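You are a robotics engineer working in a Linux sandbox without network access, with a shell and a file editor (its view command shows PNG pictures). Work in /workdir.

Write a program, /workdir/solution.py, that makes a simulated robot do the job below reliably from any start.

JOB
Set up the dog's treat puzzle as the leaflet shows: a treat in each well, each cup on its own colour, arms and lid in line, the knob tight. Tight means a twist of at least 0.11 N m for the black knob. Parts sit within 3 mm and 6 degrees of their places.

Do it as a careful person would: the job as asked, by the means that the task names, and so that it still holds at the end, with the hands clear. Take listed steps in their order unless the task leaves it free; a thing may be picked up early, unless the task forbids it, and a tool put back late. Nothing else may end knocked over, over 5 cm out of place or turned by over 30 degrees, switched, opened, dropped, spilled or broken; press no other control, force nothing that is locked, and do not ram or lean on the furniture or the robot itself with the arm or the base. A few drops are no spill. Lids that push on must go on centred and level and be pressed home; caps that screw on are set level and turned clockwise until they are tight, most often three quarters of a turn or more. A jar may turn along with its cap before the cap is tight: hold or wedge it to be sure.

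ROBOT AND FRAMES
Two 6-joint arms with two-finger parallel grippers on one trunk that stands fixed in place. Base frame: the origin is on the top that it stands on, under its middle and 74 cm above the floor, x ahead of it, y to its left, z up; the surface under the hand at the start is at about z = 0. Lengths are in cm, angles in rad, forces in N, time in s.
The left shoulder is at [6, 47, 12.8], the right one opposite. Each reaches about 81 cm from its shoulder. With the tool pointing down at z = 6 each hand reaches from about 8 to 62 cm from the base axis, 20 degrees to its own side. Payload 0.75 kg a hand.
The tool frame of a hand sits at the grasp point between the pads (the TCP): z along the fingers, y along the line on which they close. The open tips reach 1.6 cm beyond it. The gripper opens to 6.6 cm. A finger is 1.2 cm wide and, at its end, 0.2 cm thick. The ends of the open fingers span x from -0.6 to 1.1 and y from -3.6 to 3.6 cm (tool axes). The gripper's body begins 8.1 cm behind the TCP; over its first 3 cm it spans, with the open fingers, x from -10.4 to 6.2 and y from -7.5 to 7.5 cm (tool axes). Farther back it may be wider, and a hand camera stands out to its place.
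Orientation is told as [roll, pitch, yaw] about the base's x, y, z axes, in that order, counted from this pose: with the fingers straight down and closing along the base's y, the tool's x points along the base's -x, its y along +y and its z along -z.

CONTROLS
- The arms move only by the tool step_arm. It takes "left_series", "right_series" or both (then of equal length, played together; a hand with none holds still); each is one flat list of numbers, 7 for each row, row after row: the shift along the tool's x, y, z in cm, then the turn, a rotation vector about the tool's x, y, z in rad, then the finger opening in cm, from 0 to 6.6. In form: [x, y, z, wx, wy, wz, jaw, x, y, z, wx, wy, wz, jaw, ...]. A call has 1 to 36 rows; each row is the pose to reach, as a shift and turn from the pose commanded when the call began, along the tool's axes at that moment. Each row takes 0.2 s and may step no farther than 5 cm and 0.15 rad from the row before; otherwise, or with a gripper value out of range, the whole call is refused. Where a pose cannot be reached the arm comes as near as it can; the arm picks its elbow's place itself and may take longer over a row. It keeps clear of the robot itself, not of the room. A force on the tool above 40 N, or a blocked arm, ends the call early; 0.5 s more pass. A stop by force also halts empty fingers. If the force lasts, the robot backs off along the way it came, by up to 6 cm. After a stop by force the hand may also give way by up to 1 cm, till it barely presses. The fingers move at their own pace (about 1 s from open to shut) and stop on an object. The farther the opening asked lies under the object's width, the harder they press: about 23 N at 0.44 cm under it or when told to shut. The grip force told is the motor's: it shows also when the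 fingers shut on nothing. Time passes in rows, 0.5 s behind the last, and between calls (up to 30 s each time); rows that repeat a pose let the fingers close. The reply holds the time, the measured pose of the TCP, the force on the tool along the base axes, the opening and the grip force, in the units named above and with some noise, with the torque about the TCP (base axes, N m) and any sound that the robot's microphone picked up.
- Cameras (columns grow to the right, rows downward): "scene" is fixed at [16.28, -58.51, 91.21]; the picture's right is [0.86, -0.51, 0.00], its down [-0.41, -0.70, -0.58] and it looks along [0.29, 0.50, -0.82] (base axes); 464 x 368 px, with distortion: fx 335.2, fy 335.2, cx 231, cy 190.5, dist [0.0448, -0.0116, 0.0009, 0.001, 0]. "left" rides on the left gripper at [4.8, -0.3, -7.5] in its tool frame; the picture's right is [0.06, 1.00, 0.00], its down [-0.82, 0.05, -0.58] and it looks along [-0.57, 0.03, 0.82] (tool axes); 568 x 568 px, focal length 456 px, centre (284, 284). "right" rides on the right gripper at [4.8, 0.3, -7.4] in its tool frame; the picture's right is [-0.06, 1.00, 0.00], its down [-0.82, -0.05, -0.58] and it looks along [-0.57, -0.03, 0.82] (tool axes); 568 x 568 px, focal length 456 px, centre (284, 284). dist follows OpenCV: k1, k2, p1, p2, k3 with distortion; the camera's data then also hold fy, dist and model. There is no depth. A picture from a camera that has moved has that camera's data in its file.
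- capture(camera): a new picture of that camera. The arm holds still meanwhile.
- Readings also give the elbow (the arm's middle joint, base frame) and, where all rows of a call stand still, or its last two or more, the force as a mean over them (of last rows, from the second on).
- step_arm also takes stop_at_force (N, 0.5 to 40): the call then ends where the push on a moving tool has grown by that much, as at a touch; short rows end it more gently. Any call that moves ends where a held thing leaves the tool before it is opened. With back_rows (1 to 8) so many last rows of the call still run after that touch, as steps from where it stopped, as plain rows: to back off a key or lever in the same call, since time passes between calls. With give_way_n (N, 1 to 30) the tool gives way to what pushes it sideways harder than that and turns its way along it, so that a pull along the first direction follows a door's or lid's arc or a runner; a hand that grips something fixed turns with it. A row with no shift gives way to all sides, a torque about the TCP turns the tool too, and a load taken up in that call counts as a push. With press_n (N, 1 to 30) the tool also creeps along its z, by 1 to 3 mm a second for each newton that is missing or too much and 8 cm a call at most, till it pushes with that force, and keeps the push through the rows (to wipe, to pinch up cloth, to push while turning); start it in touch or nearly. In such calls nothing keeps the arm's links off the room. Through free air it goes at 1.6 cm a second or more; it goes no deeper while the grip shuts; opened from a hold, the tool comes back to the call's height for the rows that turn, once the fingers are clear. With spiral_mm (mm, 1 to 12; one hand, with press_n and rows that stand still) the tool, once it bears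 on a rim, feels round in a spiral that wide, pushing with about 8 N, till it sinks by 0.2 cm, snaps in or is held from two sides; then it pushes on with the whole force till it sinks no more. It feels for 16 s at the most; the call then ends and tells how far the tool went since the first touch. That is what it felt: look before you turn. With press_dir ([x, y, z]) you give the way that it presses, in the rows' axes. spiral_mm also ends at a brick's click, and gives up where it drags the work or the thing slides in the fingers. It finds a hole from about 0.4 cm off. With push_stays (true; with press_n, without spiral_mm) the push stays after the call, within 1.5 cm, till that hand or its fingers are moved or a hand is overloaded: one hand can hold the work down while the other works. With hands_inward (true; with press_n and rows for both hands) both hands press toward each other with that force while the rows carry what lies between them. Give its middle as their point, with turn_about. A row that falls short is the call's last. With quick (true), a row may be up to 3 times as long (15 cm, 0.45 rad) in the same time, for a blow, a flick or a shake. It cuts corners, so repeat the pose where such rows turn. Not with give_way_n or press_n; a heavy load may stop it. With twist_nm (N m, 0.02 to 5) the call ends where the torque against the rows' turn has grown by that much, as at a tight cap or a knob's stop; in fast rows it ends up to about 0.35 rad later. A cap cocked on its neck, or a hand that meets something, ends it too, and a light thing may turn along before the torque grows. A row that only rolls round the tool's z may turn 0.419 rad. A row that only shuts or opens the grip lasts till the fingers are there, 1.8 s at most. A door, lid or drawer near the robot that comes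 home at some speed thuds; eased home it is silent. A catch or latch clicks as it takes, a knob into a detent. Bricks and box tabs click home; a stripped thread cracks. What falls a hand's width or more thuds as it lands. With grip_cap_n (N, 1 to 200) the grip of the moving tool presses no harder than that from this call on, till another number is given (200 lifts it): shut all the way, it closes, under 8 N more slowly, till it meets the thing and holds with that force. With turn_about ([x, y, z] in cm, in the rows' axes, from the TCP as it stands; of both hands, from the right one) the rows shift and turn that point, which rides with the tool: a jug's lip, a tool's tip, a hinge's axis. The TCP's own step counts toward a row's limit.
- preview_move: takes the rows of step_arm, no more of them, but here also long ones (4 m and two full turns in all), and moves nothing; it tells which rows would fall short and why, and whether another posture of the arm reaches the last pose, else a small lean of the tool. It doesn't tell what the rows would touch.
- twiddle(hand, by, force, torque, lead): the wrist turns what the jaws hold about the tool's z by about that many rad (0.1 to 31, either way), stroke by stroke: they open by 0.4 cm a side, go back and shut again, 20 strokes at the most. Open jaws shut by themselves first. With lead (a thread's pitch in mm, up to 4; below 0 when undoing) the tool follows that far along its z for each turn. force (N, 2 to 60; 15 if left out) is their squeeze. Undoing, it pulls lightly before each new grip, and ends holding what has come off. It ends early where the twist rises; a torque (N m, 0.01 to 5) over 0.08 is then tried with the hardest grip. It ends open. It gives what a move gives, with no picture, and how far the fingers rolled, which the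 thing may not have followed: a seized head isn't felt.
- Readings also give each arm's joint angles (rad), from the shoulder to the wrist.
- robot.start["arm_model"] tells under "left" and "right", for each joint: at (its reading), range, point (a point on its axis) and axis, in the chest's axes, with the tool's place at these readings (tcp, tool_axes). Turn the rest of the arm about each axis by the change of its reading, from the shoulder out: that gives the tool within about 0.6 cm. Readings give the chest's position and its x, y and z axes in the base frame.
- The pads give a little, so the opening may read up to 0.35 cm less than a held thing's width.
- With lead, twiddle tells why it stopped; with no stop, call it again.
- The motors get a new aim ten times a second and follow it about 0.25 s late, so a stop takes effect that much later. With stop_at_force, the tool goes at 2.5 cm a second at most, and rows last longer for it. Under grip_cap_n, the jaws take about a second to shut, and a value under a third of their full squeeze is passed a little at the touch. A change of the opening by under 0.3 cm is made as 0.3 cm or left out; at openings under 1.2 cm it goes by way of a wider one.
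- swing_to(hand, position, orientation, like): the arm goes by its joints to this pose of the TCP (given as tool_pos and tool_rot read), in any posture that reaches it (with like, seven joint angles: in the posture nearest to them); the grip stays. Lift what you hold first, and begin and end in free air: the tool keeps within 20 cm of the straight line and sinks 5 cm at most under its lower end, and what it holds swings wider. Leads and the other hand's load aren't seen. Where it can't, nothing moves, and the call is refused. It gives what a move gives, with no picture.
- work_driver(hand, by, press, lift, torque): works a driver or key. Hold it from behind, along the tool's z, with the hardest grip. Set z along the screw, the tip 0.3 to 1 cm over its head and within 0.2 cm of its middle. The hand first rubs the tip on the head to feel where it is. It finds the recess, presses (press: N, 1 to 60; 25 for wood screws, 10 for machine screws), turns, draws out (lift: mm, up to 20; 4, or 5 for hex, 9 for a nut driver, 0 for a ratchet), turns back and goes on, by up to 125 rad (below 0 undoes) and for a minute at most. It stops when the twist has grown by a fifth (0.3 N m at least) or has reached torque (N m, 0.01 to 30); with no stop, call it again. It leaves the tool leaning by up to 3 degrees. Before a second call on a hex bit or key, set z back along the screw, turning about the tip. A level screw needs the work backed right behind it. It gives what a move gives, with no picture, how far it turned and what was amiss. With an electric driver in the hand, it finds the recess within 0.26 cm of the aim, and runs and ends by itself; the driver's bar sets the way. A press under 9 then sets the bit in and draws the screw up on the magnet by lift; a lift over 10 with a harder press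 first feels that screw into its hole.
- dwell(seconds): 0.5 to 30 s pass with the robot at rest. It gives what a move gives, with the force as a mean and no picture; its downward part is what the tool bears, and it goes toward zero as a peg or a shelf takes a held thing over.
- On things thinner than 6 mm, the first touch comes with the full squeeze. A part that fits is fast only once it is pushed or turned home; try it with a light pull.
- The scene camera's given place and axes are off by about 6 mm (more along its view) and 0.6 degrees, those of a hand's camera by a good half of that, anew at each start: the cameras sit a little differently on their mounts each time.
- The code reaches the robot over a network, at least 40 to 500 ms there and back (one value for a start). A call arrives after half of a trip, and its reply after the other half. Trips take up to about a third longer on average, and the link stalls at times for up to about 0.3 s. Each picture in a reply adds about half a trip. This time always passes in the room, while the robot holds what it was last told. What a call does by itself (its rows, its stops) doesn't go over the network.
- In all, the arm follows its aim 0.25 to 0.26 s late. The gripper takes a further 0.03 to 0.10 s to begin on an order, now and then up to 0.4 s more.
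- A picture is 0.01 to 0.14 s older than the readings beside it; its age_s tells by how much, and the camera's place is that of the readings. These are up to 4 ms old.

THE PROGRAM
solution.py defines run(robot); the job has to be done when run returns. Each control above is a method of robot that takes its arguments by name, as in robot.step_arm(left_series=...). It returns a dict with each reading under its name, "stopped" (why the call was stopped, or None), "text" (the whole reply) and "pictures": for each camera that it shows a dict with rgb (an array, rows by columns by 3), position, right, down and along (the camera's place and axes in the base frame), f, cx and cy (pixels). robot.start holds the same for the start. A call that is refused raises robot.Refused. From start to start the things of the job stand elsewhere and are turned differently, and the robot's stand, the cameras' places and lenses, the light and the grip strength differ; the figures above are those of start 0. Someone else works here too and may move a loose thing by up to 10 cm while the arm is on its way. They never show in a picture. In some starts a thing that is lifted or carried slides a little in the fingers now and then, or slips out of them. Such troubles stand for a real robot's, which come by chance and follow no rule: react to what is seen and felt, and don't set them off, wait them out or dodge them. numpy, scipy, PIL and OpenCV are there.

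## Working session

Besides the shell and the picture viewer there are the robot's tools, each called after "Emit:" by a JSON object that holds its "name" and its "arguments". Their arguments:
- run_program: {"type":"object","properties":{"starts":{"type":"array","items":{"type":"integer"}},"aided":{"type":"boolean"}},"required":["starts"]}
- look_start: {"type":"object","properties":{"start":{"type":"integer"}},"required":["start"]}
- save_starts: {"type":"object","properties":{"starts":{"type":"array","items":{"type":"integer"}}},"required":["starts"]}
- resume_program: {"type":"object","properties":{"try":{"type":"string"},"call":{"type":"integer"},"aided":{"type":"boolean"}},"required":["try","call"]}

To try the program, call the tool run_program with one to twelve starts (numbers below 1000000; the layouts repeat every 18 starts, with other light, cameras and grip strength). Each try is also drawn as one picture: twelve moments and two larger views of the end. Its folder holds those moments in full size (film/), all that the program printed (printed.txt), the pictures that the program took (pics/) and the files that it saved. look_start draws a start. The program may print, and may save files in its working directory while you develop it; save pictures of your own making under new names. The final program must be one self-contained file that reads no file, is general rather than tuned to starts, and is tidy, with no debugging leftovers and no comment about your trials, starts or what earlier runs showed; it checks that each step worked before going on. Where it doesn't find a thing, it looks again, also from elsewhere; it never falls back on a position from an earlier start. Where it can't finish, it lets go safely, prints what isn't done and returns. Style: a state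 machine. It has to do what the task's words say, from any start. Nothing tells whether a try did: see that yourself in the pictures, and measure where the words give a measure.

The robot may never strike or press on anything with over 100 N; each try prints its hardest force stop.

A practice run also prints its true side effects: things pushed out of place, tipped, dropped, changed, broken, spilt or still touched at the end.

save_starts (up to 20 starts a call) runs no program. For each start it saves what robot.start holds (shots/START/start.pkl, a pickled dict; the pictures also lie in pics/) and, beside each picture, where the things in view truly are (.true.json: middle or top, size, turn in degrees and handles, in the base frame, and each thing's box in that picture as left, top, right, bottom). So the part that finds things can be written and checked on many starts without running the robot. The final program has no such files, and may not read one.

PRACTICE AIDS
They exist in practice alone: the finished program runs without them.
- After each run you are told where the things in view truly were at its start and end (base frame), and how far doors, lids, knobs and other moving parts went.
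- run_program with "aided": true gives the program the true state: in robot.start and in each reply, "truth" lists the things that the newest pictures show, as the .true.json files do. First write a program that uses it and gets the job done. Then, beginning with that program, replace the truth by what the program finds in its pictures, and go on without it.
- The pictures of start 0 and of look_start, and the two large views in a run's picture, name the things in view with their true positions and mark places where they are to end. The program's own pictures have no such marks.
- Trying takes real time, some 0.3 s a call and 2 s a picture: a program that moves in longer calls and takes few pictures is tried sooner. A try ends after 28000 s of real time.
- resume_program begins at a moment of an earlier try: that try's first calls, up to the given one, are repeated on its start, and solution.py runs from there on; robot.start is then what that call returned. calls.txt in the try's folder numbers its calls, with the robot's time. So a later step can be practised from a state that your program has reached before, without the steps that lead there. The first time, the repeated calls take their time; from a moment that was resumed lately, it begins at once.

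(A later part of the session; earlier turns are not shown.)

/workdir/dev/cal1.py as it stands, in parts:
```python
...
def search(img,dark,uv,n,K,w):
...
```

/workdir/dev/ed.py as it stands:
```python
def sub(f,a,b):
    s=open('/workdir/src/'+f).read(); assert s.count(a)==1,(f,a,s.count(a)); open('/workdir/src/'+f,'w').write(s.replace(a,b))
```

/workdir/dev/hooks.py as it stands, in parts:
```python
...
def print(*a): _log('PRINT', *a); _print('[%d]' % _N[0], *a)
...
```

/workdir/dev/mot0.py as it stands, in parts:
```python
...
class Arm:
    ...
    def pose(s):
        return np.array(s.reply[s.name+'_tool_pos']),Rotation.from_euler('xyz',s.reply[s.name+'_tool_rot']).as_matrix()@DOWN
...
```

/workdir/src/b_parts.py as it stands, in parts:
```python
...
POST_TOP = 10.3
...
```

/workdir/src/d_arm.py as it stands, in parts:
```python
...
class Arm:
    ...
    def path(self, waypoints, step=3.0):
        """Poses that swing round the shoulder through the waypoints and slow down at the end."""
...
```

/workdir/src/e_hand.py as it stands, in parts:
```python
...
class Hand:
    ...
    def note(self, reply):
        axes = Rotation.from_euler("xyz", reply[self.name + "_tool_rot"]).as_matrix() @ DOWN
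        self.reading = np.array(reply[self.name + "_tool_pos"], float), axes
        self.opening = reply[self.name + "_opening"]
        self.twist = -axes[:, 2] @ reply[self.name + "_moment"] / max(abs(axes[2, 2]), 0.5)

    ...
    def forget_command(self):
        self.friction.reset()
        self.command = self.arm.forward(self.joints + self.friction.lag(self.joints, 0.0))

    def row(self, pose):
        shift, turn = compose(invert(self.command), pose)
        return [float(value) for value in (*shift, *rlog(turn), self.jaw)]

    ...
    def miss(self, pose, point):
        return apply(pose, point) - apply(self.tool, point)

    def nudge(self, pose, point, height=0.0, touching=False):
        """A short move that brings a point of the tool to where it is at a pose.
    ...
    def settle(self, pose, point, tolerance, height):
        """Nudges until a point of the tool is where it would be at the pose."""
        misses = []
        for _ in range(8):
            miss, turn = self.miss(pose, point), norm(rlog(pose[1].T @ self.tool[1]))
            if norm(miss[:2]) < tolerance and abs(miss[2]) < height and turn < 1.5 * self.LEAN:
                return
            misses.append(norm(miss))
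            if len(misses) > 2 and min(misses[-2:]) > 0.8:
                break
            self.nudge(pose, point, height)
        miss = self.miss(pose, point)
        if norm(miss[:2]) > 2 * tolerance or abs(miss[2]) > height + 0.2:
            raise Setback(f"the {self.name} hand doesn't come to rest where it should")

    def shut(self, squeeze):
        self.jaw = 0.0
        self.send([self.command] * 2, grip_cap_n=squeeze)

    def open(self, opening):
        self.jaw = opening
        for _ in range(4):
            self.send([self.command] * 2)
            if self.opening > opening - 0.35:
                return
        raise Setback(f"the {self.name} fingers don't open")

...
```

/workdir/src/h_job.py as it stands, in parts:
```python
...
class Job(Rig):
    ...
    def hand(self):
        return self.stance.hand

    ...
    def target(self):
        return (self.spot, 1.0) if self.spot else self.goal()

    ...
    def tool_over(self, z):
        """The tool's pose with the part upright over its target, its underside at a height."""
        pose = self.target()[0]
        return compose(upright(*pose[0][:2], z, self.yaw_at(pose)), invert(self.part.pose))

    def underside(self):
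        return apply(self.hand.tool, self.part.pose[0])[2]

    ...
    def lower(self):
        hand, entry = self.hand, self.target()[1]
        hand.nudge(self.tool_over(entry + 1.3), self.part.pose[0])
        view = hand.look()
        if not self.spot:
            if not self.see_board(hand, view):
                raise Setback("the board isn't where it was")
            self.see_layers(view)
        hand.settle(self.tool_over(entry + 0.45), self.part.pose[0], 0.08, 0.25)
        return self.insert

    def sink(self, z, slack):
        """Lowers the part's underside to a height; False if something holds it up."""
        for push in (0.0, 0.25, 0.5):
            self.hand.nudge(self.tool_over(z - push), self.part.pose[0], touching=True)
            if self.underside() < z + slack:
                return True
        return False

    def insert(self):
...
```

```bash
cd /workdir && python3 - <<'E'
import sys; sys.path.insert(0,'dev')
from ed import sub
sub('e_hand.py','''    def shut(self, squeeze):''','''    def feel_for_hole(self):
        """Presses the load down lightly and moves it in a small spiral until it sinks."""
        down = [float(value) for value in -self.command[1][2]]
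        series = {self.name + "_series": self.row(self.command) * 3}
        self.note(self.robot.step_arm(**series, press_n=4, spiral_mm=3, press_dir=down))
        self.forget_command()

    def shut(self, squeeze):''')
sub('e_hand.py',"if norm(miss[:2]) > 2 * tolerance or","if norm(miss[:2]) > tolerance + 0.12 or")
J='h_job.py'
sub(J,'''        for push in (0.0, 0.25, 0.5):
            self.hand.nudge(self.tool_over(z - push), self.part.pose[0], touching=True)
            if self.underside() < z + slack:
                return True
        return False
''','''        for push in (0.0, 0.3, 0.5):
            if self.underside() < z + slack:
                break
            if push == 0.5 and self.target()[1] == POST_TOP and self.underside() > z + 0.5:
                self.hand.feel_for_hole()
            if self.underside() > z + slack:
                self.hand.nudge(self.tool_over(z - push), self.part.pose[0], touching=True)
        return self.underside() < z + slack
''')
sub(J,"""        hand.settle(self.tool_over(entry + 0.45), self.part.pose[0], 0.08, 0.25)
""","""        tolerance = 0.3 if self.spot else 0.12 if self.step.rim else 0.08
        hand.settle(self.tool_over(entry + 0.45), self.part.pose[0], tolerance, 0.25)
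""")
E
cat > dev/slips.py <<'E'
import sys,re,glob,numpy as np
for f in sorted(sum([glob.glob(f'/workdir/runs/{a}*/log.txt') for a in sys.argv[1:]],[])):
    st='';out=[]
    for l in open(f):
        w=l.split()
        if len(w)>1 and w[1].isupper() and w[1] not in('TEXT','PRINT','PREVIEW'): st=w[1]
        if len(w)>2 and w[1]=='LOCATE': part=w[2]
        m=re.search(r'load seen (\S+) match (\S+) d \[(.*?)\] \[(.*?)\]',l)
        if m:
            d=np.array(m[3].split(),float); a=np.array(m[4].split(),float)
            if float(m[2])<.75 or abs(d).max()>(.3 if st=='GRASP' else .12) or abs(a).max()>(2.5 if st=='GRASP' else 1): out.append(f'{w[0]} {part} {st} m{m[2]} {d} {a}')
        if 'TEXT' in l and not re.search('grip (presses|is capped)|cap',l): out.append(l.strip()[:170])
    print(f.split('/')[-2],*out,sep='\n   ')
E
python3 dev/slips.py 022 017 | cut -c1-200 | head -60
```

```text
017_start0
   83 orange GRASP m0.70 [-0.03  0.    0.1 ] [-0.   0.2 -0.1]
   86 orange CARRY m0.73 [-0.02 -0.01  0.03] [ 0.  -0.  -0.1]
   88 orange LOWER m0.69 [0. 0. 0.] [ 0.  0. -0.]
   103 orange CARRY m0.51 [0. 0. 0.] [0. 0. 0.]
   105 orange LOWER m0.39 [0. 0. 0.] [0. 0. 0.]
   120 orange CARRY m0.11 [0. 0. 0.] [0. 0. 0.]
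   122 orange LOWER m0.13 [0. 0. 0.] [0. 0. 0.]
   132 orange CARRY m0.12 [0. 0. 0.] [0. 0. 0.]
   134 orange LOWER m0.12 [0. 0. 0.] [0. 0. 0.]
   154 orange CARRY m0.12 [0. 0. 0.] [0. 0. 0.]
   156 orange LOWER m0.12 [0. 0. 0.] [0. 0. 0.]
   159 orange CARRY m0.12 [0. 0. 0.] [0. 0. 0.]
   161 orange LOWER m0.12 [0. 0. 0.] [0. 0. 0.]
   164 orange CARRY m0.12 [0. 0. 0.] [0. 0. 0.]
   166 orange LOWER m0.10 [0. 0. 0.] [0. 0. 0.]
   169 orange CARRY m0.12 [0. 0. 0.] [0. 0. 0.]
   171 orange CARRY m0.10 [0. 0. 0.] [0. 0. 0.]
   174 orange LOWER m0.12 [0. 0. 0.] [0. 0. 0.]
   177 orange CARRY m0.15 [0. 0. 0.] [0. 0. 0.]
   179 orange CARRY m0.11 [0. 0. 0.] [0. 0. 0.]
   182 orange LOWER m0.09 [0. 0. 0.] [0. 0. 0.]
017_start14
017_start6
017_start9
022_start0
   611 blue GRASP m0.39 [-0.01 -0.02 -0.01] [-0. -0.  0.]
   638 green LOWER m0.41 [-0.   -0.01  0.  ] [ 0. -0.  0.]
   656 green GRASP m0.40 [-0.05  0.   -0.01] [-0. -0.  0.]
022_start11
   243 treat CARRY m0.39 [0.34 0.02 0.07] [-0. -0. -0.]
   245 treat LOWER m0.18 [0. 0. 0.] [0. 0. 0.]
022_start14
   167 teal CARRY m0.95 [0.01 0.01 0.64] [-0.1  0.5  0.1]
   213 treat CARRY m0.97 [ 0.16 -0.    0.16] [ 0. -0. -0.]
022_start16
   249 lid CARRY m0.98 [0.03 0.   0.58] [-0.1  1.   0.3]
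022_start3
022_start5
   69 spacer CARRY m0.30 [-0.01 -0.01  0.03] [-0. -0.  0.]
022_start8
   60 spacer CARRY m0.33 [-0.04  0.01  0.07] [-0. -0. -0.]
   62 spacer LOWER m0.51 [-0.   -0.01  0.02] [-0. -0. -0.]
   223 treat CARRY m0.40 [-1.13 -0.01 -0.02] [ 0. -0.  0.]
   225 treat LOWER m0.93 [ 0.45  0.   -0.65] [  0.  -20.1  -0. ]
   235 treat CARRY m0.90 [ 0.16 -0.    0.1 ] [-0. -0.  0.]
   247    TEXT step_arm right hand out of reach, approached as far as the arm can: row 1 (row 1: the arm is stretched; short by 1.0 cm and 0.0 rad)
   274 treat CARRY m0.97 [ 0.04 -0.   -0.21] [ 0. -0.  0.]
   277 treat LOWER m0.93 [ 0.08  0.01 -0.13] [ 0. -0. -0.]
   293    TEXT step_arm right hand out of reach, approached as far as the arm can: row 24 (row 24: the arm is stretched; short by 0.7 cm and 0.017 rad)
   298    TEXT step_arm right hand out of reach, approached as far as the arm can: row 1 (row 1: joint 2, 3 at its end (1 is at the shoulder); short by 2.5 cm and 0.0 rad)
   300 treat CARRY m0.76 [ 0.03  0.01 -0.13] [ 0. -0. -0.]
   301    TEXT step_arm right hand out of reach, approached as far as the arm can: row 1 (row 1: joint 2, 3 at its end (1 is at the shoulder); short by 2.8 cm and 0.0 rad)
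   303 treat LOWER m0.85 [-0.69 -0.01  0.36] [ -0.  -20.1   0. ]
   306    TEXT step_arm right hand out of reach, approached as far as the arm can: row 1 (row 1: joint 2, 3 at its end (1 is at the shoulder); short by 2.4 cm and 0.0 rad)
   307    TEXT step_arm right hand out of reach, approached as far as the arm can: row 1 (row 1: joint 2, 3 at its end (1 is at the shoulder); short by 1.5 cm and 0.017 rad)
022_start9
   208 teal CARRY m0.14 [ 0.  0. -0.] [-0.  0.  0.]
```

```bash
cd /workdir && wc -l src/*.py && cat src/h_job.py
```

```text
   99 src/a_head.py
  130 src/b_parts.py
  322 src/c_vision.py
  185 src/d_arm.py
  244 src/e_hand.py
  247 src/f_scene.py
  100 src/g_rig.py
  551 src/h_job.py
 1878 total
# ---------------------------------------------------------------- the job

class Job(Rig):
    """The state machine: each state is a method that returns the next one."""

    TRIES = 8           # setbacks in one step
    PATIENCE = 200      # states in one step
    TIGHT = 0.17        # N m over the twist of the freely turning knob
    ASKEW = 0.07        # rad by which board, arms and lid may differ
    RIM_GAP = 0.4       # the fingertips stay this far over a well

    def __init__(self, robot):
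        super().__init__(robot)
        self.steps = leaflet()
        self.knob = next(step for step in self.steps if step.name == "knob")
        self.task = self.step = self.part = self.stance = self.spot = self.origin = self.stroke = self.lost_at = None
        self.setbacks = self.effort = 0
        self.ruled_out, self.pictures, self.free_twists = [], [], []
        self.is_tight = False

    @property
    def hand(self):
        return self.stance.hand

    def run(self):
        state = self.survey
        while state:
            self.effort += 1
            try:
                if self.setbacks > self.TRIES or self.effort > self.PATIENCE:
                    raise GiveUp("this step keeps failing")
                state = state()
            except (Setback, self.robot.Refused) as trouble:
                print(trouble)
                self.setbacks += 1
                state = self.recover
            except GiveUp as reason:
                print(reason)
                state = self.give_up()

    # getting to know the table

    def survey(self):
        for hand in self.hands:
            self.park(hand)
        self.pictures = []
        for hand in self.hands:
            pictures = []
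            for azimuth in self.SURVEY:
                self.go(hand, hand.arm.outlook(azimuth * hand.arm.side, 22, 30, -0.2))
                pictures.append(hand.snap())
            if not hand.learn_camera(pictures):
                raise Setback(f"the {hand.name} camera doesn't show its fingers well")
            self.pictures += [(hand, picture) for picture in pictures]
            for picture in pictures:
                self.see_board(hand, hand.view(picture), [])
        return self.calibrate

    def calibrate(self):
        if not self.knows_board:
            self.find_board(self.hands)
        for hand in reversed(self.hands):
            good = 0
            for place in self.BOARD_VIEWS:
                for _, view in self.looks([(hand, viewpoint(hand, self.scene.board[0], *place))]):
                    good += self.see_board(hand, view, []) is not None
                if good == 5:
                    break
            if good < 3:
                self.find_board([hand])
                raise Setback(f"the {hand.name} hand has seen too little of the board")
        return self.take_stock

    def take_stock(self):
        views = [hand.view(picture) for hand, picture in self.pictures]
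        sightings = [sighting for view in views for sighting in self.scene.sightings(view, SHAPES)]
        self.scene.adopt(sightings)
        for view in views:
            self.scene.map_table(view)
        self.scene.raise_walls()
        self.scene.loose = []
        self.scene.adopt(sightings)
        return self.next_step

    # choosing what to do

    def next_step(self):
        placed = self.scene.placed
        turns = {step: wrap(heading(part.pose[1]), np.pi) for step, part in placed.items() if not part.shape.is_round}
        is_askew = np.ptp([0.0, *turns.values()]) > self.ASKEW
        tasks = [(step, self.square) for step, turn in turns.items() if is_askew and abs(turn) > self.ASKEW / 2]
        tasks += [(self.knob, self.reach_knob)] * (self.knob in placed and not self.is_tight)
        tasks += [(step, self.locate) for step in self.steps if step not in placed] + [(None, self.review)]
        if tasks[0] != self.task:
            self.task, self.setbacks, self.effort, self.ruled_out = tasks[0], 0, 0, []
        self.step, state = self.task
        self.part = placed.get(self.step, self.part)
        return state

    def candidates(self):
        return [part for part in self.scene.loose if part.name == self.step.name]

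    def locate(self):
        """Looks for the step's part, first where it was last known to be."""
        lost_at, self.lost_at = self.lost_at, None
        near = [] if lost_at is None else self.places_round(lost_at, self.nearest_first(lost_at)[:1])[:5]
        board = self.places_round(self.scene.board[0], self.nearest_first(self.scene.board[0])[:1])
        for places in (near, self.places_anywhere(self.hands) + board):
            if self.candidates() and places is not near:
                break
            for hand, view in self.looks(places):
                self.see_board(hand, view, [])
                sightings = self.scene.sightings(view, [self.step.name], strays=True)
                if sightings:
                    self.scene.adopt(sightings)
                    break
        if not self.candidates():
            raise GiveUp(f"no {self.step.name} can be found")
        return self.plan

    def goal(self):
        """Where the step's part is to be let go, and the height from which it has to go straight down."""
        shape, seat = SHAPES[self.step.name], self.scene.seat(self.step)
        lowest = self.step.rim + self.RIM_GAP + shape.bite - shape.height
        return raised(seat, max(0.0, lowest - seat[0][2])), self.step.entry

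    def target(self):
        return (self.spot, 1.0) if self.spot else self.goal()

    def stances(self, pose, entry, obstacles, among=None):
        shape = self.part.shape
        return [best_stance(grip, shape, pose, entry + 0.8 - pose[0][2], obstacles, self.ruled_out)
                for grip in among or grips(self.hands, shape)]

    def seatings(self, obstacles):
        """The stances at the goal; a part goes onto the post only if it is held by its middle."""
        return [replace(put, cost=np.inf) if put.along else put for put in self.stances(*self.goal(), obstacles)]

    def resting_place(self, picks, puts, obstacles):
        """The best spot on the table to set the part down at and take it anew: (cost, pick, spot)."""
        shape, room = self.part.shape, self.scene.room(self.part)
        picks = [pick for pick in picks if pick.cost < np.inf]
        shoulders = [[stance.hand.arm.shoulder for stance in stances if stance.cost < np.inf] for stances in (picks, puts)]
        spots = []
        for i, j in np.argwhere(room[::2, ::2] > shape.half_width + 1.0) * 2:
            for yaw in [0.0] if shape.is_round else np.arange(6) * np.pi / 6:
                ends = np.outer([-1, 1], rz(yaw)[:2, 0]) * (shape.half_length - shape.half_width) + [i, j]
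                if ndimage.map_coordinates(room, ends.T, order=1).min() > shape.half_width + 1.0:
                    spot = upright(*self.scene.CELLS[i, j], yaw)
                    reach = max(norm(np.array(side) - spot[0], axis=1).min() for side in shoulders)
                    spots.append((max(reach, 50.0) - 0.5 * min(room[i, j], 7.0), spot))
        best = np.inf, None, None
        for _, spot in sorted(spots, key=lambda spot: spot[0])[:40]:
            cost, pick = best_move(picks, self.stances(spot, 2.0, obstacles, picks))
            if cost < best[0]:
                cost += best_move(self.stances(spot, 2.0, obstacles), puts)[0]
                best = min(best, (cost, pick, spot), key=lambda way: way[0])
        return best

    def plan(self):
        shoulder = self.nearest_first(np.mean([part.pose[0] for part in self.candidates()], axis=0))[0].arm.shoulder
        for self.part in sorted(self.candidates(), key=lambda part: (part is not self.part, norm(part.pose[0] - shoulder))):
            obstacles = self.scene.obstacles(but=self.part)
            picks = self.stances(self.part.pose, self.part.pose[0][2] + self.part.shape.bite + 1.2, obstacles)
            puts = self.seatings(obstacles)
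            if min(put.cost for put in puts) == np.inf:
                raise GiveUp(f"no hand can bring the {self.step.name} {self.step.where}")
            if min(pick.cost for pick in picks) == np.inf:
                continue
            (cost, self.stance), self.spot = best_move(picks, puts), None
            if cost > 3.0:
                detour, pick, spot = self.resting_place(picks, puts, obstacles)
                if detour + 1.5 < cost:
                    cost, self.stance, self.spot = detour, pick, spot
            if cost < np.inf:
                return self.approach
        raise GiveUp(f"no hand can take the {self.step.name}")

    # taking a part

    def yaw_at(self, pose):
        """The stance's heading, made to agree with a long part at a pose."""
        return self.stance.yaw + (0.0 if self.part.shape.is_round else wrap(heading(pose[1]) - self.stance.yaw, np.pi))

    def pick_pose(self):
        pose = self.part.pose
        return grip_pose(self.part.shape, pose, self.yaw_at(pose), self.stance.tilt, self.stance.along)

    def refit(self, view, slack):
        shape, pose = self.part.shape, self.part.pose
        hidden = self.scene.clutter(view, shape, pose[0][2] + 0.8 * shape.height)
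        return fit_standing(view, shape, pose, slack, hidden)

    def approach(self):
        hand, part, shape = self.hand, self.part, self.part.shape
        hand.jaw = jaw_for(shape)
        self.go(hand, backed(self.pick_pose(), shape.bite + 4.5))
        if not hand.can_reach(self.pick_pose()):
            self.ruled_out.append((hand.name, self.pick_pose()))
            return self.plan
        view = hand.look()
        fit = self.refit(view, 1.0)
        fits = [fit] if fit.match > 0.7 and fit.seen > 0.25 else list(self.scene.sight(view, part.name))
        if not fits:
            self.scene.loose, self.lost_at = [other for other in self.scene.loose if other.name != part.name], part.pose[0]
            raise Setback(f"the {part.name} isn't where it was")
        was, part.pose = part.pose, min((fit.pose for fit in fits), key=lambda pose: norm(pose[0] - part.pose[0]))
        if part.name == "treat" and norm(part.pose[0] - was[0]) > 1.5:
            self.scene.loose = [other for other in self.scene.loose if other.name != "treat"]
            self.scene.loose += [Part("treat", fit.pose) for fit in fits]
        turned_by = 0.0 if shape.is_round else abs(wrap(heading(part.pose[1]) - heading(was[1]), np.pi))
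        return self.plan if norm(part.pose[0] - was[0]) > 1.5 or turned_by > 0.15 else self.grasp

    def grasp(self):
        hand, part, shape = self.hand, self.part, self.part.shape
        hand.nudge(raised(self.pick_pose(), shape.bite + 1.2), TIP)
        fit = self.refit(hand.look(), 0.4)
        if fit.match < 0.55 or norm(fit.twist[:3]) > 0.6:
            raise Setback(f"the {part.name} has moved")
        part.pose = fit.pose
        hand.settle(raised(self.pick_pose(), shape.bite + 0.5), TIP, 0.2, 0.35)
        if shape.bite > 0.8:
            hand.nudge(raised(self.pick_pose(), 0.6), TIP)
        hand.settle(self.pick_pose(), TIP, 0.12, 0.15)
        hand.shut(shape.squeeze)
        if not hand.fits_round(shape):
            raise Setback(f"the fingers missed the {part.name}")
        self.origin = hand.tool
        lever = (shape.height - shape.bite / 2) * UP
        middle = apply(invert(hand.tool), part.pose[0] + lever) * [1.0, 0.0, 1.0]
        axes = attitude(0.0, -np.arcsin(hand.tool[1][2, 0])).T
        self.scene.loose.remove(part)
        part.pose, hand.load = (middle - axes @ lever, axes), part
        hand.slide(raised(hand.tool, 2.5))
        hand.look()
        return self.carry

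    # putting it in its place

    def tool_over(self, z):
        """The tool's pose with the part upright over its target, its underside at a height."""
        pose = self.target()[0]
        return compose(upright(*pose[0][:2], z, self.yaw_at(pose)), invert(self.part.pose))

    def underside(self):
        return apply(self.hand.tool, self.part.pose[0])[2]

    def carry(self):
        hand, (pose, entry), obstacles = self.hand, self.target(), self.scene.obstacles()
        [put] = self.stances(pose, entry, obstacles, [self.stance])
        if put.cost == np.inf:
            puts = self.seatings(obstacles)
            if min(put.cost for put in puts) < np.inf:
                self.spot = self.resting_place([replace(self.stance, cost=0.0)], puts, obstacles)[2]
            if self.spot is None or self.spot is pose:
                raise GiveUp(f"no hand can bring the {self.step.name} {self.step.where}")
            return self.carry
        self.stance = put
        self.go(hand, self.tool_over(entry + 4.5))
        if not hand.can_reach(self.tool_over(pose[0][2])):
            self.ruled_out.append((hand.name, self.tool_over(pose[0][2])))
            return self.carry
        view = hand.look()
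        if not self.spot:
            fit = self.see_board(hand, view)
            if fit is None or fit.slack(10.0) > 0.1:
                view = self.find_board([hand])
            self.see_layers(view)
            if norm(self.target()[0][0] - pose[0]) > 1.0:
                return self.carry
            if norm(hand.miss(self.tool_over(entry + 4.5), self.part.pose[0])) > 4.0:
                self.go(hand, self.tool_over(entry + 4.5))
        return self.lower

    def lower(self):
        hand, entry = self.hand, self.target()[1]
        hand.nudge(self.tool_over(entry + 1.3), self.part.pose[0])
        view = hand.look()
        if not self.spot:
            if not self.see_board(hand, view):
                raise Setback("the board isn't where it was")
            self.see_layers(view)
        tolerance = 0.3 if self.spot else 0.12 if self.step.rim else 0.08
        hand.settle(self.tool_over(entry + 0.45), self.part.pose[0], tolerance, 0.25)
        return self.insert

    def sink(self, z, slack):
        """Lowers the part's underside to a height; False if something holds it up."""
        for push in (0.0, 0.3, 0.5):
            if self.underside() < z + slack:
                break
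            if push == 0.5 and self.target()[1] == POST_TOP and self.underside() > z + 0.5:
                self.hand.feel_for_hole()
            if self.underside() > z + slack:
                self.hand.nudge(self.tool_over(z - push), self.part.pose[0], touching=True)
        return self.underside() < z + slack

    def insert(self):
        (bottom, entry), hand = self.target(), self.hand
        bottom = bottom[0][2]
        is_down = all(self.sink(z, 0.45) for z in entry - np.array([0.8, 2.2, 3.7, 5.2, 6.7]) if z > bottom + 0.6)
        if is_down and self.step.rim and not self.spot:
            bottom = max(self.step.seat[2], self.underside() - tip_level(hand.tool) + self.step.rim + self.RIM_GAP)
            is_down = self.sink(bottom, 0.25)
            hand.settle(self.tool_over(bottom), self.part.pose[0], 0.25, 0.2)
        elif is_down:
            is_down = self.sink(bottom - 0.1, 0.25) or self.underside() < bottom + min(0.4, 0.6 * (entry - bottom))
        if not is_down:
            hand.slide(self.tool_over(entry + 1.0))
            raise Setback(f"the {self.part.name} doesn't go down")
        return self.release

    def release(self):
        hand, part = self.hand, self.part
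        pose = compose(hand.tool, part.pose)
        hand.open(jaw_for(part.shape) - 0.6 * (self.step.rim > 0))
        hand.load = None
        part.pose = upright(*pose[0][:2], 0.0 if self.spot else self.step.seat[2], heading(pose[1]))
        hand.slide(raised(hand.tool, max(part.shape.bite + 6.0, self.target()[1] + 3 - pose[0][2])))
        if self.spot:
            self.scene.loose.append(part)
            return self.plan
        part.pose = compose(invert(self.scene.board), part.pose)
        self.scene.placed[self.step] = part
        return self.check

    # turning things on the post

    def post_grip(self, yaw):
        """The tool's pose round the step's part on the post."""
        pose = compose(self.scene.board, upright(0.0, 0.0, self.part.pose[0][2] + 0.2))
        return grip_pose(self.part.shape, pose, yaw, self.stance.tilt, 0.0)

    def swing_round(self, yaw):
        """Turns the hand about the post to a heading."""
        was, self.stance.yaw = self.stance.yaw, yaw
        if self.stance.tilt == 0.0:
            self.hand.roll(was - yaw)
        else:
            yaws = np.linspace(was, yaw, 2 + int(abs(yaw - was) / 0.08))[1:]
            self.hand.travel([self.post_grip(yaw) for yaw in yaws], touching=self.hand.jaw == 0.0)

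    def hover_over_post(self, opening):
        hand, pose = self.hand, self.post_grip(self.stance.yaw)
        hand.jaw = opening
        self.go(hand, raised(pose, KNOB_LOOSE + SHAPES["knob"].height + 1.5 - tip_level(pose)))

    def look_at_post(self):
        view = self.hand.look()
        if not self.see_board(self.hand, view):
            self.hand.slide(raised(self.hand.tool, 4.0))
            self.find_board([self.hand])
            raise Setback("the board isn't where it was")
        return view

    def reach_knob(self):
        """Brings that hand over the knob which can turn it in the longest strokes."""
        shape, pose = self.part.shape, compose(self.scene.board, self.part.pose)
        obstacles = self.scene.obstacles(but=self.part)
        strokes = [(grip, stroke_of(grip, shape, pose, obstacles)) for grip in grips(self.hands, shape)]
        self.stance, self.stroke = max(strokes, key=lambda way: (
            np.ptp(way[1]) / (1 + 5 * abs(way[0].tilt)) - 0.001 * norm(way[0].hand.arm.shoulder - pose[0])))
        if np.ptp(self.stroke) < 0.3:
            raise GiveUp("no hand can turn the knob")
        self.stance.yaw = self.stroke[0]
        self.hover_over_post(5.4)
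        return self.grip_knob

    def grip_knob(self):
        hand, knob = self.hand, self.part
        fit = self.inspect(self.step, self.look_at_post())
        if fit.match < 0.6:
            raise Setback("the knob isn't seen on the post")
        knob.pose = upright(0.0, 0.0, np.clip(fit.pose[0][2], KNOB_HOME, KNOB_LOOSE))
        hand.settle(self.post_grip(self.stance.yaw), TIP * [0.0, 0.0, 0.5], 0.1, 0.3)
        hand.shut(18.0 + 4.0 * self.setbacks)
        if not hand.fits_round(knob.shape):
            raise Setback("the fingers missed the knob")
        if knob.pose[0][2] > KNOB_LOOSE - 0.12:
            hand.nudge(raised(hand.tool, -0.3), TIP, touching=True)
        return self.turn_knob

    def turn_knob(self):
        """One stroke; near its home the knob is turned bit by bit, feeling the twist."""
        hand, (start, end) = self.hand, self.stroke
        is_high = self.part.pose[0][2] > KNOB_HOME + 0.35
        excess = strained = 0.0
        while self.stance.yaw > end and not self.is_tight:
            stride = 2.0 if is_high else 0.5 if excess < 0.07 else 0.2
            self.swing_round(max(end, self.stance.yaw - stride))
            if is_high:
                self.free_twists.append(hand.twist)
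                continue
            free = np.median(self.free_twists or [0.1])
            excess = hand.twist - free
            self.is_tight = excess > self.TIGHT and hand.feel_twist() - free > self.TIGHT
            strained += stride * (excess > 0.1)
            if strained > 1.5 and not self.is_tight:
                raise Setback("the fingers slip on the knob")
        hand.open(5.4)
        if self.is_tight:
            hand.slide(raised(hand.tool, 5.0))
            return self.see_stack
        self.swing_round(start)
        return self.grip_knob

    def square(self):
        """Takes an arm or the lid by its sides and turns it in line."""
        shape, pose, obstacles = self.part.shape, compose(self.scene.board, self.part.pose), self.scene.obstacles()
        self.stance = min((best_stance(grip, shape, raised(pose, 0.2), 9.0, obstacles, self.ruled_out)
                           for grip in grips(self.hands, shape) if grip.along == 0.0),
                          key=lambda stance: stance.cost + 2.5 * abs(stance.tilt))
        if self.stance.cost == np.inf:
            raise GiveUp(f"no hand can turn the {self.step.name}")
        hand = self.hand
        self.hover_over_post(FULL_OPENING)
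        self.look_at_post()
        grip = self.post_grip(self.stance.yaw)
        hand.settle(raised(grip, hand.tool[0][2] - grip[0][2] - 1.0), TIP, 0.2, 0.4)
        hand.slide(raised(grip, 0.8), 0.8)
        hand.settle(grip, TIP, 0.15, 0.25)
        hand.shut(10.0)
        self.swing_round(self.stance.yaw + wrap(heading(self.scene.board[1]) - heading(hand.tool[1]), np.pi))
        hand.open(FULL_OPENING)
        hand.slide(raised(hand.tool, TRAVEL_HEIGHT - hand.tool[0][2]))
        self.scene.turn_layer(self.step, 0.0)
        return self.see_stack

    # making sure

    def inspect(self, step, view):
        """Fits a placed part in a picture."""
        part = self.scene.placed[step]
        shape, pose = part.shape, compose(self.scene.board, part.pose)
        above = [(other, there) for other, there in self.scene.on_board(but=part)
                 if other is POST and step is not self.knob or there[0][2] > pose[0][2] + 0.8 * shape.height]
        hidden = self.scene.clutter(view, shape, 0.0, part) if shape.colour in SPOTS else self.scene.hidden(view, above)
        if part.name == "treat":
            return fit_sunk_treat(view, self.scene.seat(step), hidden)
        if shape.is_round:
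            return fit_shape(view, shape, pose, [0.3, 0.3, 0.15, 0.003, 0.003, 0.003], 14, hidden=hidden)
        best = None
        for turn in (0.0, 0.08, -0.08, 0.16, -0.16, 0.28, -0.28, 0.4, -0.4):
            guess = compose(self.scene.seat(step), (np.zeros(3), part.pose[1] @ rz(turn)))
            fit = fit_shape(view, shape, guess, [0.05, 0.05, 0.05, 0.003, 0.003, 0.1], 9, hidden=hidden)
            best = fit if best is None or fit.match > best.match + 0.1 else best
            if best.match > 0.75:
                break
        return best

    def see_layers(self, view):
        """Notes how the arms and the lid on the post are turned; gives those that were seen."""
        seen = set()
        for step, part in reversed(self.scene.placed.items()):
            if not part.shape.is_round:
                fit = self.inspect(step, view)
                if fit.match > 0.6 and fit.information[5, 5] > 1 / 0.008 ** 2:
                    self.scene.turn_layer(step, heading(fit.pose[1]) - heading(self.scene.board[1]))
                    seen.add(step)
        return seen

    def see_stack(self):
        """Looks at the layers from the side until the turn of each is known."""
        unseen = {step for step, part in self.scene.placed.items() if not part.shape.is_round}
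        for hand, view in self.looks(self.places_beside_stack(self.hand)):
            if self.see_board(hand, view, []):
                unseen -= self.see_layers(view)
            if not unseen:
                break
        return self.next_step

    def confirm(self, step, views):
        """Makes sure that a placed part is in its seat; if not, it counts as loose or lost."""
        part = self.scene.placed[step]
        for hand, view in views:
            if not self.see_board(hand, view, []):
                continue
            self.see_layers(view)
            fit, seat = self.inspect(step, view), self.scene.seat(step)
            if fit.seen > 0.15 and fit.match > 0.6:
                off = fit.pose[0] - seat[0]
                if part.shape.is_round:
                    part.pose = upright(*apply(invert(self.scene.board), fit.pose[0])[:2], step.seat[2])
                if norm(off[:2]) < (0.45 if part.name == "treat" else 0.23) and off[2] < 0.35:
                    return
                part.pose = compose(self.scene.board, part.pose)
                self.scene.loose.append(part)
                break
        else:
            self.lost_at = self.scene.seat(step)[0]
        self.part = self.scene.placed.pop(step)
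        raise Setback(f"the {step.name} doesn't sit {step.where}")

    def check(self):
        places = self.places_close_to(self.scene.seat(self.step)[0], [self.hand])
        self.confirm(self.step, chain([(self.hand, self.hand.look())], self.looks(places)))
        return self.next_step

    def review(self):
        """A last look at the cups and the layers."""
        for step in self.steps:
            if "cup" in step.name:
                seat = self.scene.seat(step)[0]
                self.confirm(step, self.looks(self.places_close_to(seat, self.nearest_first(seat))))
        self.see_stack()
        return self.finish if self.next_step() == self.review else self.next_step

    def finish(self):
        for hand in self.hands:
            self.park(hand)
        print("The puzzle is set up.")

    # when things go wrong

    def recover(self):
        if self.task is None:
            return self.survey
        if self.stance is None:
            return self.next_step
        hand = self.hand
        hand.pause()
        load, below = hand.load, hand.tool[0] * [1.0, 1.0, 0.0]
        if load and hand.fits_round(load.shape):
            return self.carry
        hand.let_go()
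        hand.slide(raised(hand.tool, max(0.0, TRAVEL_HEIGHT - hand.tool[0][2])))
        if load and norm((self.scene.seat(self.step)[0] - below)[:2]) < 2.0:
            load.pose, self.scene.placed[self.step] = upright(*self.step.seat), load
            return self.check
        if load:
            self.lost_at = below
        return self.next_step

    def give_up(self):
        """Puts back what is in the hand, clears the table and tells what is left to do."""
        try:
            for hand in sorted(self.hands, key=lambda hand: hand.jaw):
                if hand.load:
                    self.go(hand, raised(self.origin, 4.0))
                    hand.slide(raised(self.origin, 0.2))
                hand.let_go()
                self.park(hand)
        except (Setback, self.robot.Refused) as trouble:
            print(trouble)
        left = [f"{step.name} {step.where}" for step in self.steps if step not in self.scene.placed]
        left += ["knob tight"] * (not self.is_tight)
        print("Not done:", "; ".join(left) or "arms and lid in line")


def run(robot):
    Job(robot).run()
```

```bash
cd /workdir && cat src/g_rig.py
```

```text
# ---------------------------------------------------------------- both hands at the table

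class GiveUp(Exception):
    """The job can't be finished."""


class Rig:
    """Moves one hand at a time and keeps track of the board."""

    SURVEY = (0.45, 0.0, -0.45, -0.9, -1.35)        # azimuths, counted towards the arm's own side
    BOARD_VIEWS = ((30, 0.0, -0.1), (24, 0.9, 0.1), (33, -0.9, -0.15), (22, -0.4, 0.2), (27, 0.45, -0.25),
                   (36, 0.3, 0.0), (36, -0.3, -0.2), (28, 1.4, 0.0))    # distance, turn and tilt
    CLOSE_VIEWS = ((20, 0.0, -0.1), (20, 0.8, 0.0), (20, -0.8, 0.0), (26, 0.0, -0.3))

    def __init__(self, robot):
        self.robot = robot
        self.calibration = Calibration()
        self.hands = [Hand(robot, i, name, self.calibration) for i, name in enumerate(("left", "right"))]
        self.scene = Scene(self.calibration)
        self.knows_board = False

    def obstacles(self):
        return self.scene.obstacles() if self.knows_board else self.scene.walls

    def go(self, hand, pose):
        for other in self.hands:
            if other is not hand:
                self.park(other)
        hand.travel(route(hand, pose, self.obstacles()))

    def park(self, hand):
        pose = hand.arm.outlook(0.3 * hand.arm.side, 22, 30, -0.2)
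        if norm(pose[0] - hand.tool[0]) > 5:
            hand.travel(route(hand, pose, self.obstacles()))

    def nearest_first(self, point):
        return sorted(self.hands, key=lambda hand: norm(hand.arm.shoulder - point))

    def looks(self, places):
        """Pictures from those of the places (hand, pose) that are safe to go to."""
        for hand, pose in places:
            if hand.margin(pose) > -0.03 and pose[0][2] > 14.5 and clearance(hand, pose, self.obstacles()) > 3:
                self.go(hand, pose)
                yield hand, hand.look()

    def places_round(self, point, hands):
        return [(hand, viewpoint(hand, point, *view)) for hand in hands for view in self.BOARD_VIEWS]

    def places_close_to(self, point, hands):
        return [(hand, viewpoint(hand, point + 3.0 * UP, *view)) for hand in hands for view in self.CLOSE_VIEWS]

    def places_beside_stack(self, first):
        """Poses from which a camera looks across the layers at their long sides."""
        middle, places = self.scene.board[0] + 5.0 * UP, []
        for hand in sorted(self.hands, key=lambda hand: hand is not first):
            turn = wrap(heading(self.scene.board[1]) + np.pi / 2 - hand.arm.azimuth(middle), np.pi)
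            for distance, more, tilt in ((23, 0.0, 0.15), (24, -0.6 * np.sign(turn), 0.2), (27, 0.3 * np.sign(turn), 0.1)):
                places.append((hand, viewpoint(hand, middle, distance, turn + more, tilt)))
        return places

    def places_anywhere(self, hands):
        return [(hand, hand.arm.outlook(azimuth * hand.arm.side, radius, z, tilt))
                for radius, z, tilt, shift in ((24, 28, -0.25, 0.0), (38, 28, -0.3, -0.22), (22, 26, -0.55, 0.2))
                for hand in hands for azimuth in np.add(self.SURVEY, shift)]

    def see_board(self, hand, view, spots=None):
        """Fits the board in a picture and learns from it; None if the picture speaks against it.

        With a list of spots, which it adds to, it also finds a board that lies elsewhere.
        """
        hidden, board = self.scene.hidden(view, self.scene.on_board()), self.scene.board

        def attempts():
            if self.knows_board:
                yield board, [0.5, 0.5, 0.3, 0.01, 0.01, 0.03], 14
            if spots is not None:
                spots.extend(board_spots(view, hidden))
                for guess in list(guess_board(spots))[:4]:
                    yield guess, [3, 3, 1.5, 0.1, 0.1, 0.2], 28

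        for guess, spread, reach in attempts():
            fit = fit_shape(view, BOARD, guess, spread, reach, pivot=view.tool[0], hidden=hidden)
            if fit.match > 0.8 and fit.seen > (0.03 if guess is board else 0.3):
                if self.calibration.update(hand, view, fit, self.knows_board):
                    self.knows_board = True
                    return fit
            if guess is board and fit.seen < 0.06:
                return replace(fit, information=np.zeros((6, 6)))
        return None

    def find_board(self, hands):
        spots = []
        places = self.places_round(self.scene.board[0], hands) * self.knows_board + self.places_anywhere(hands)
        for hand, view in self.looks(places):
            fit = self.see_board(hand, view, spots)
            if fit and fit.slack(10.0) < 0.05:
                return view
        raise GiveUp("the board can't be found")
```

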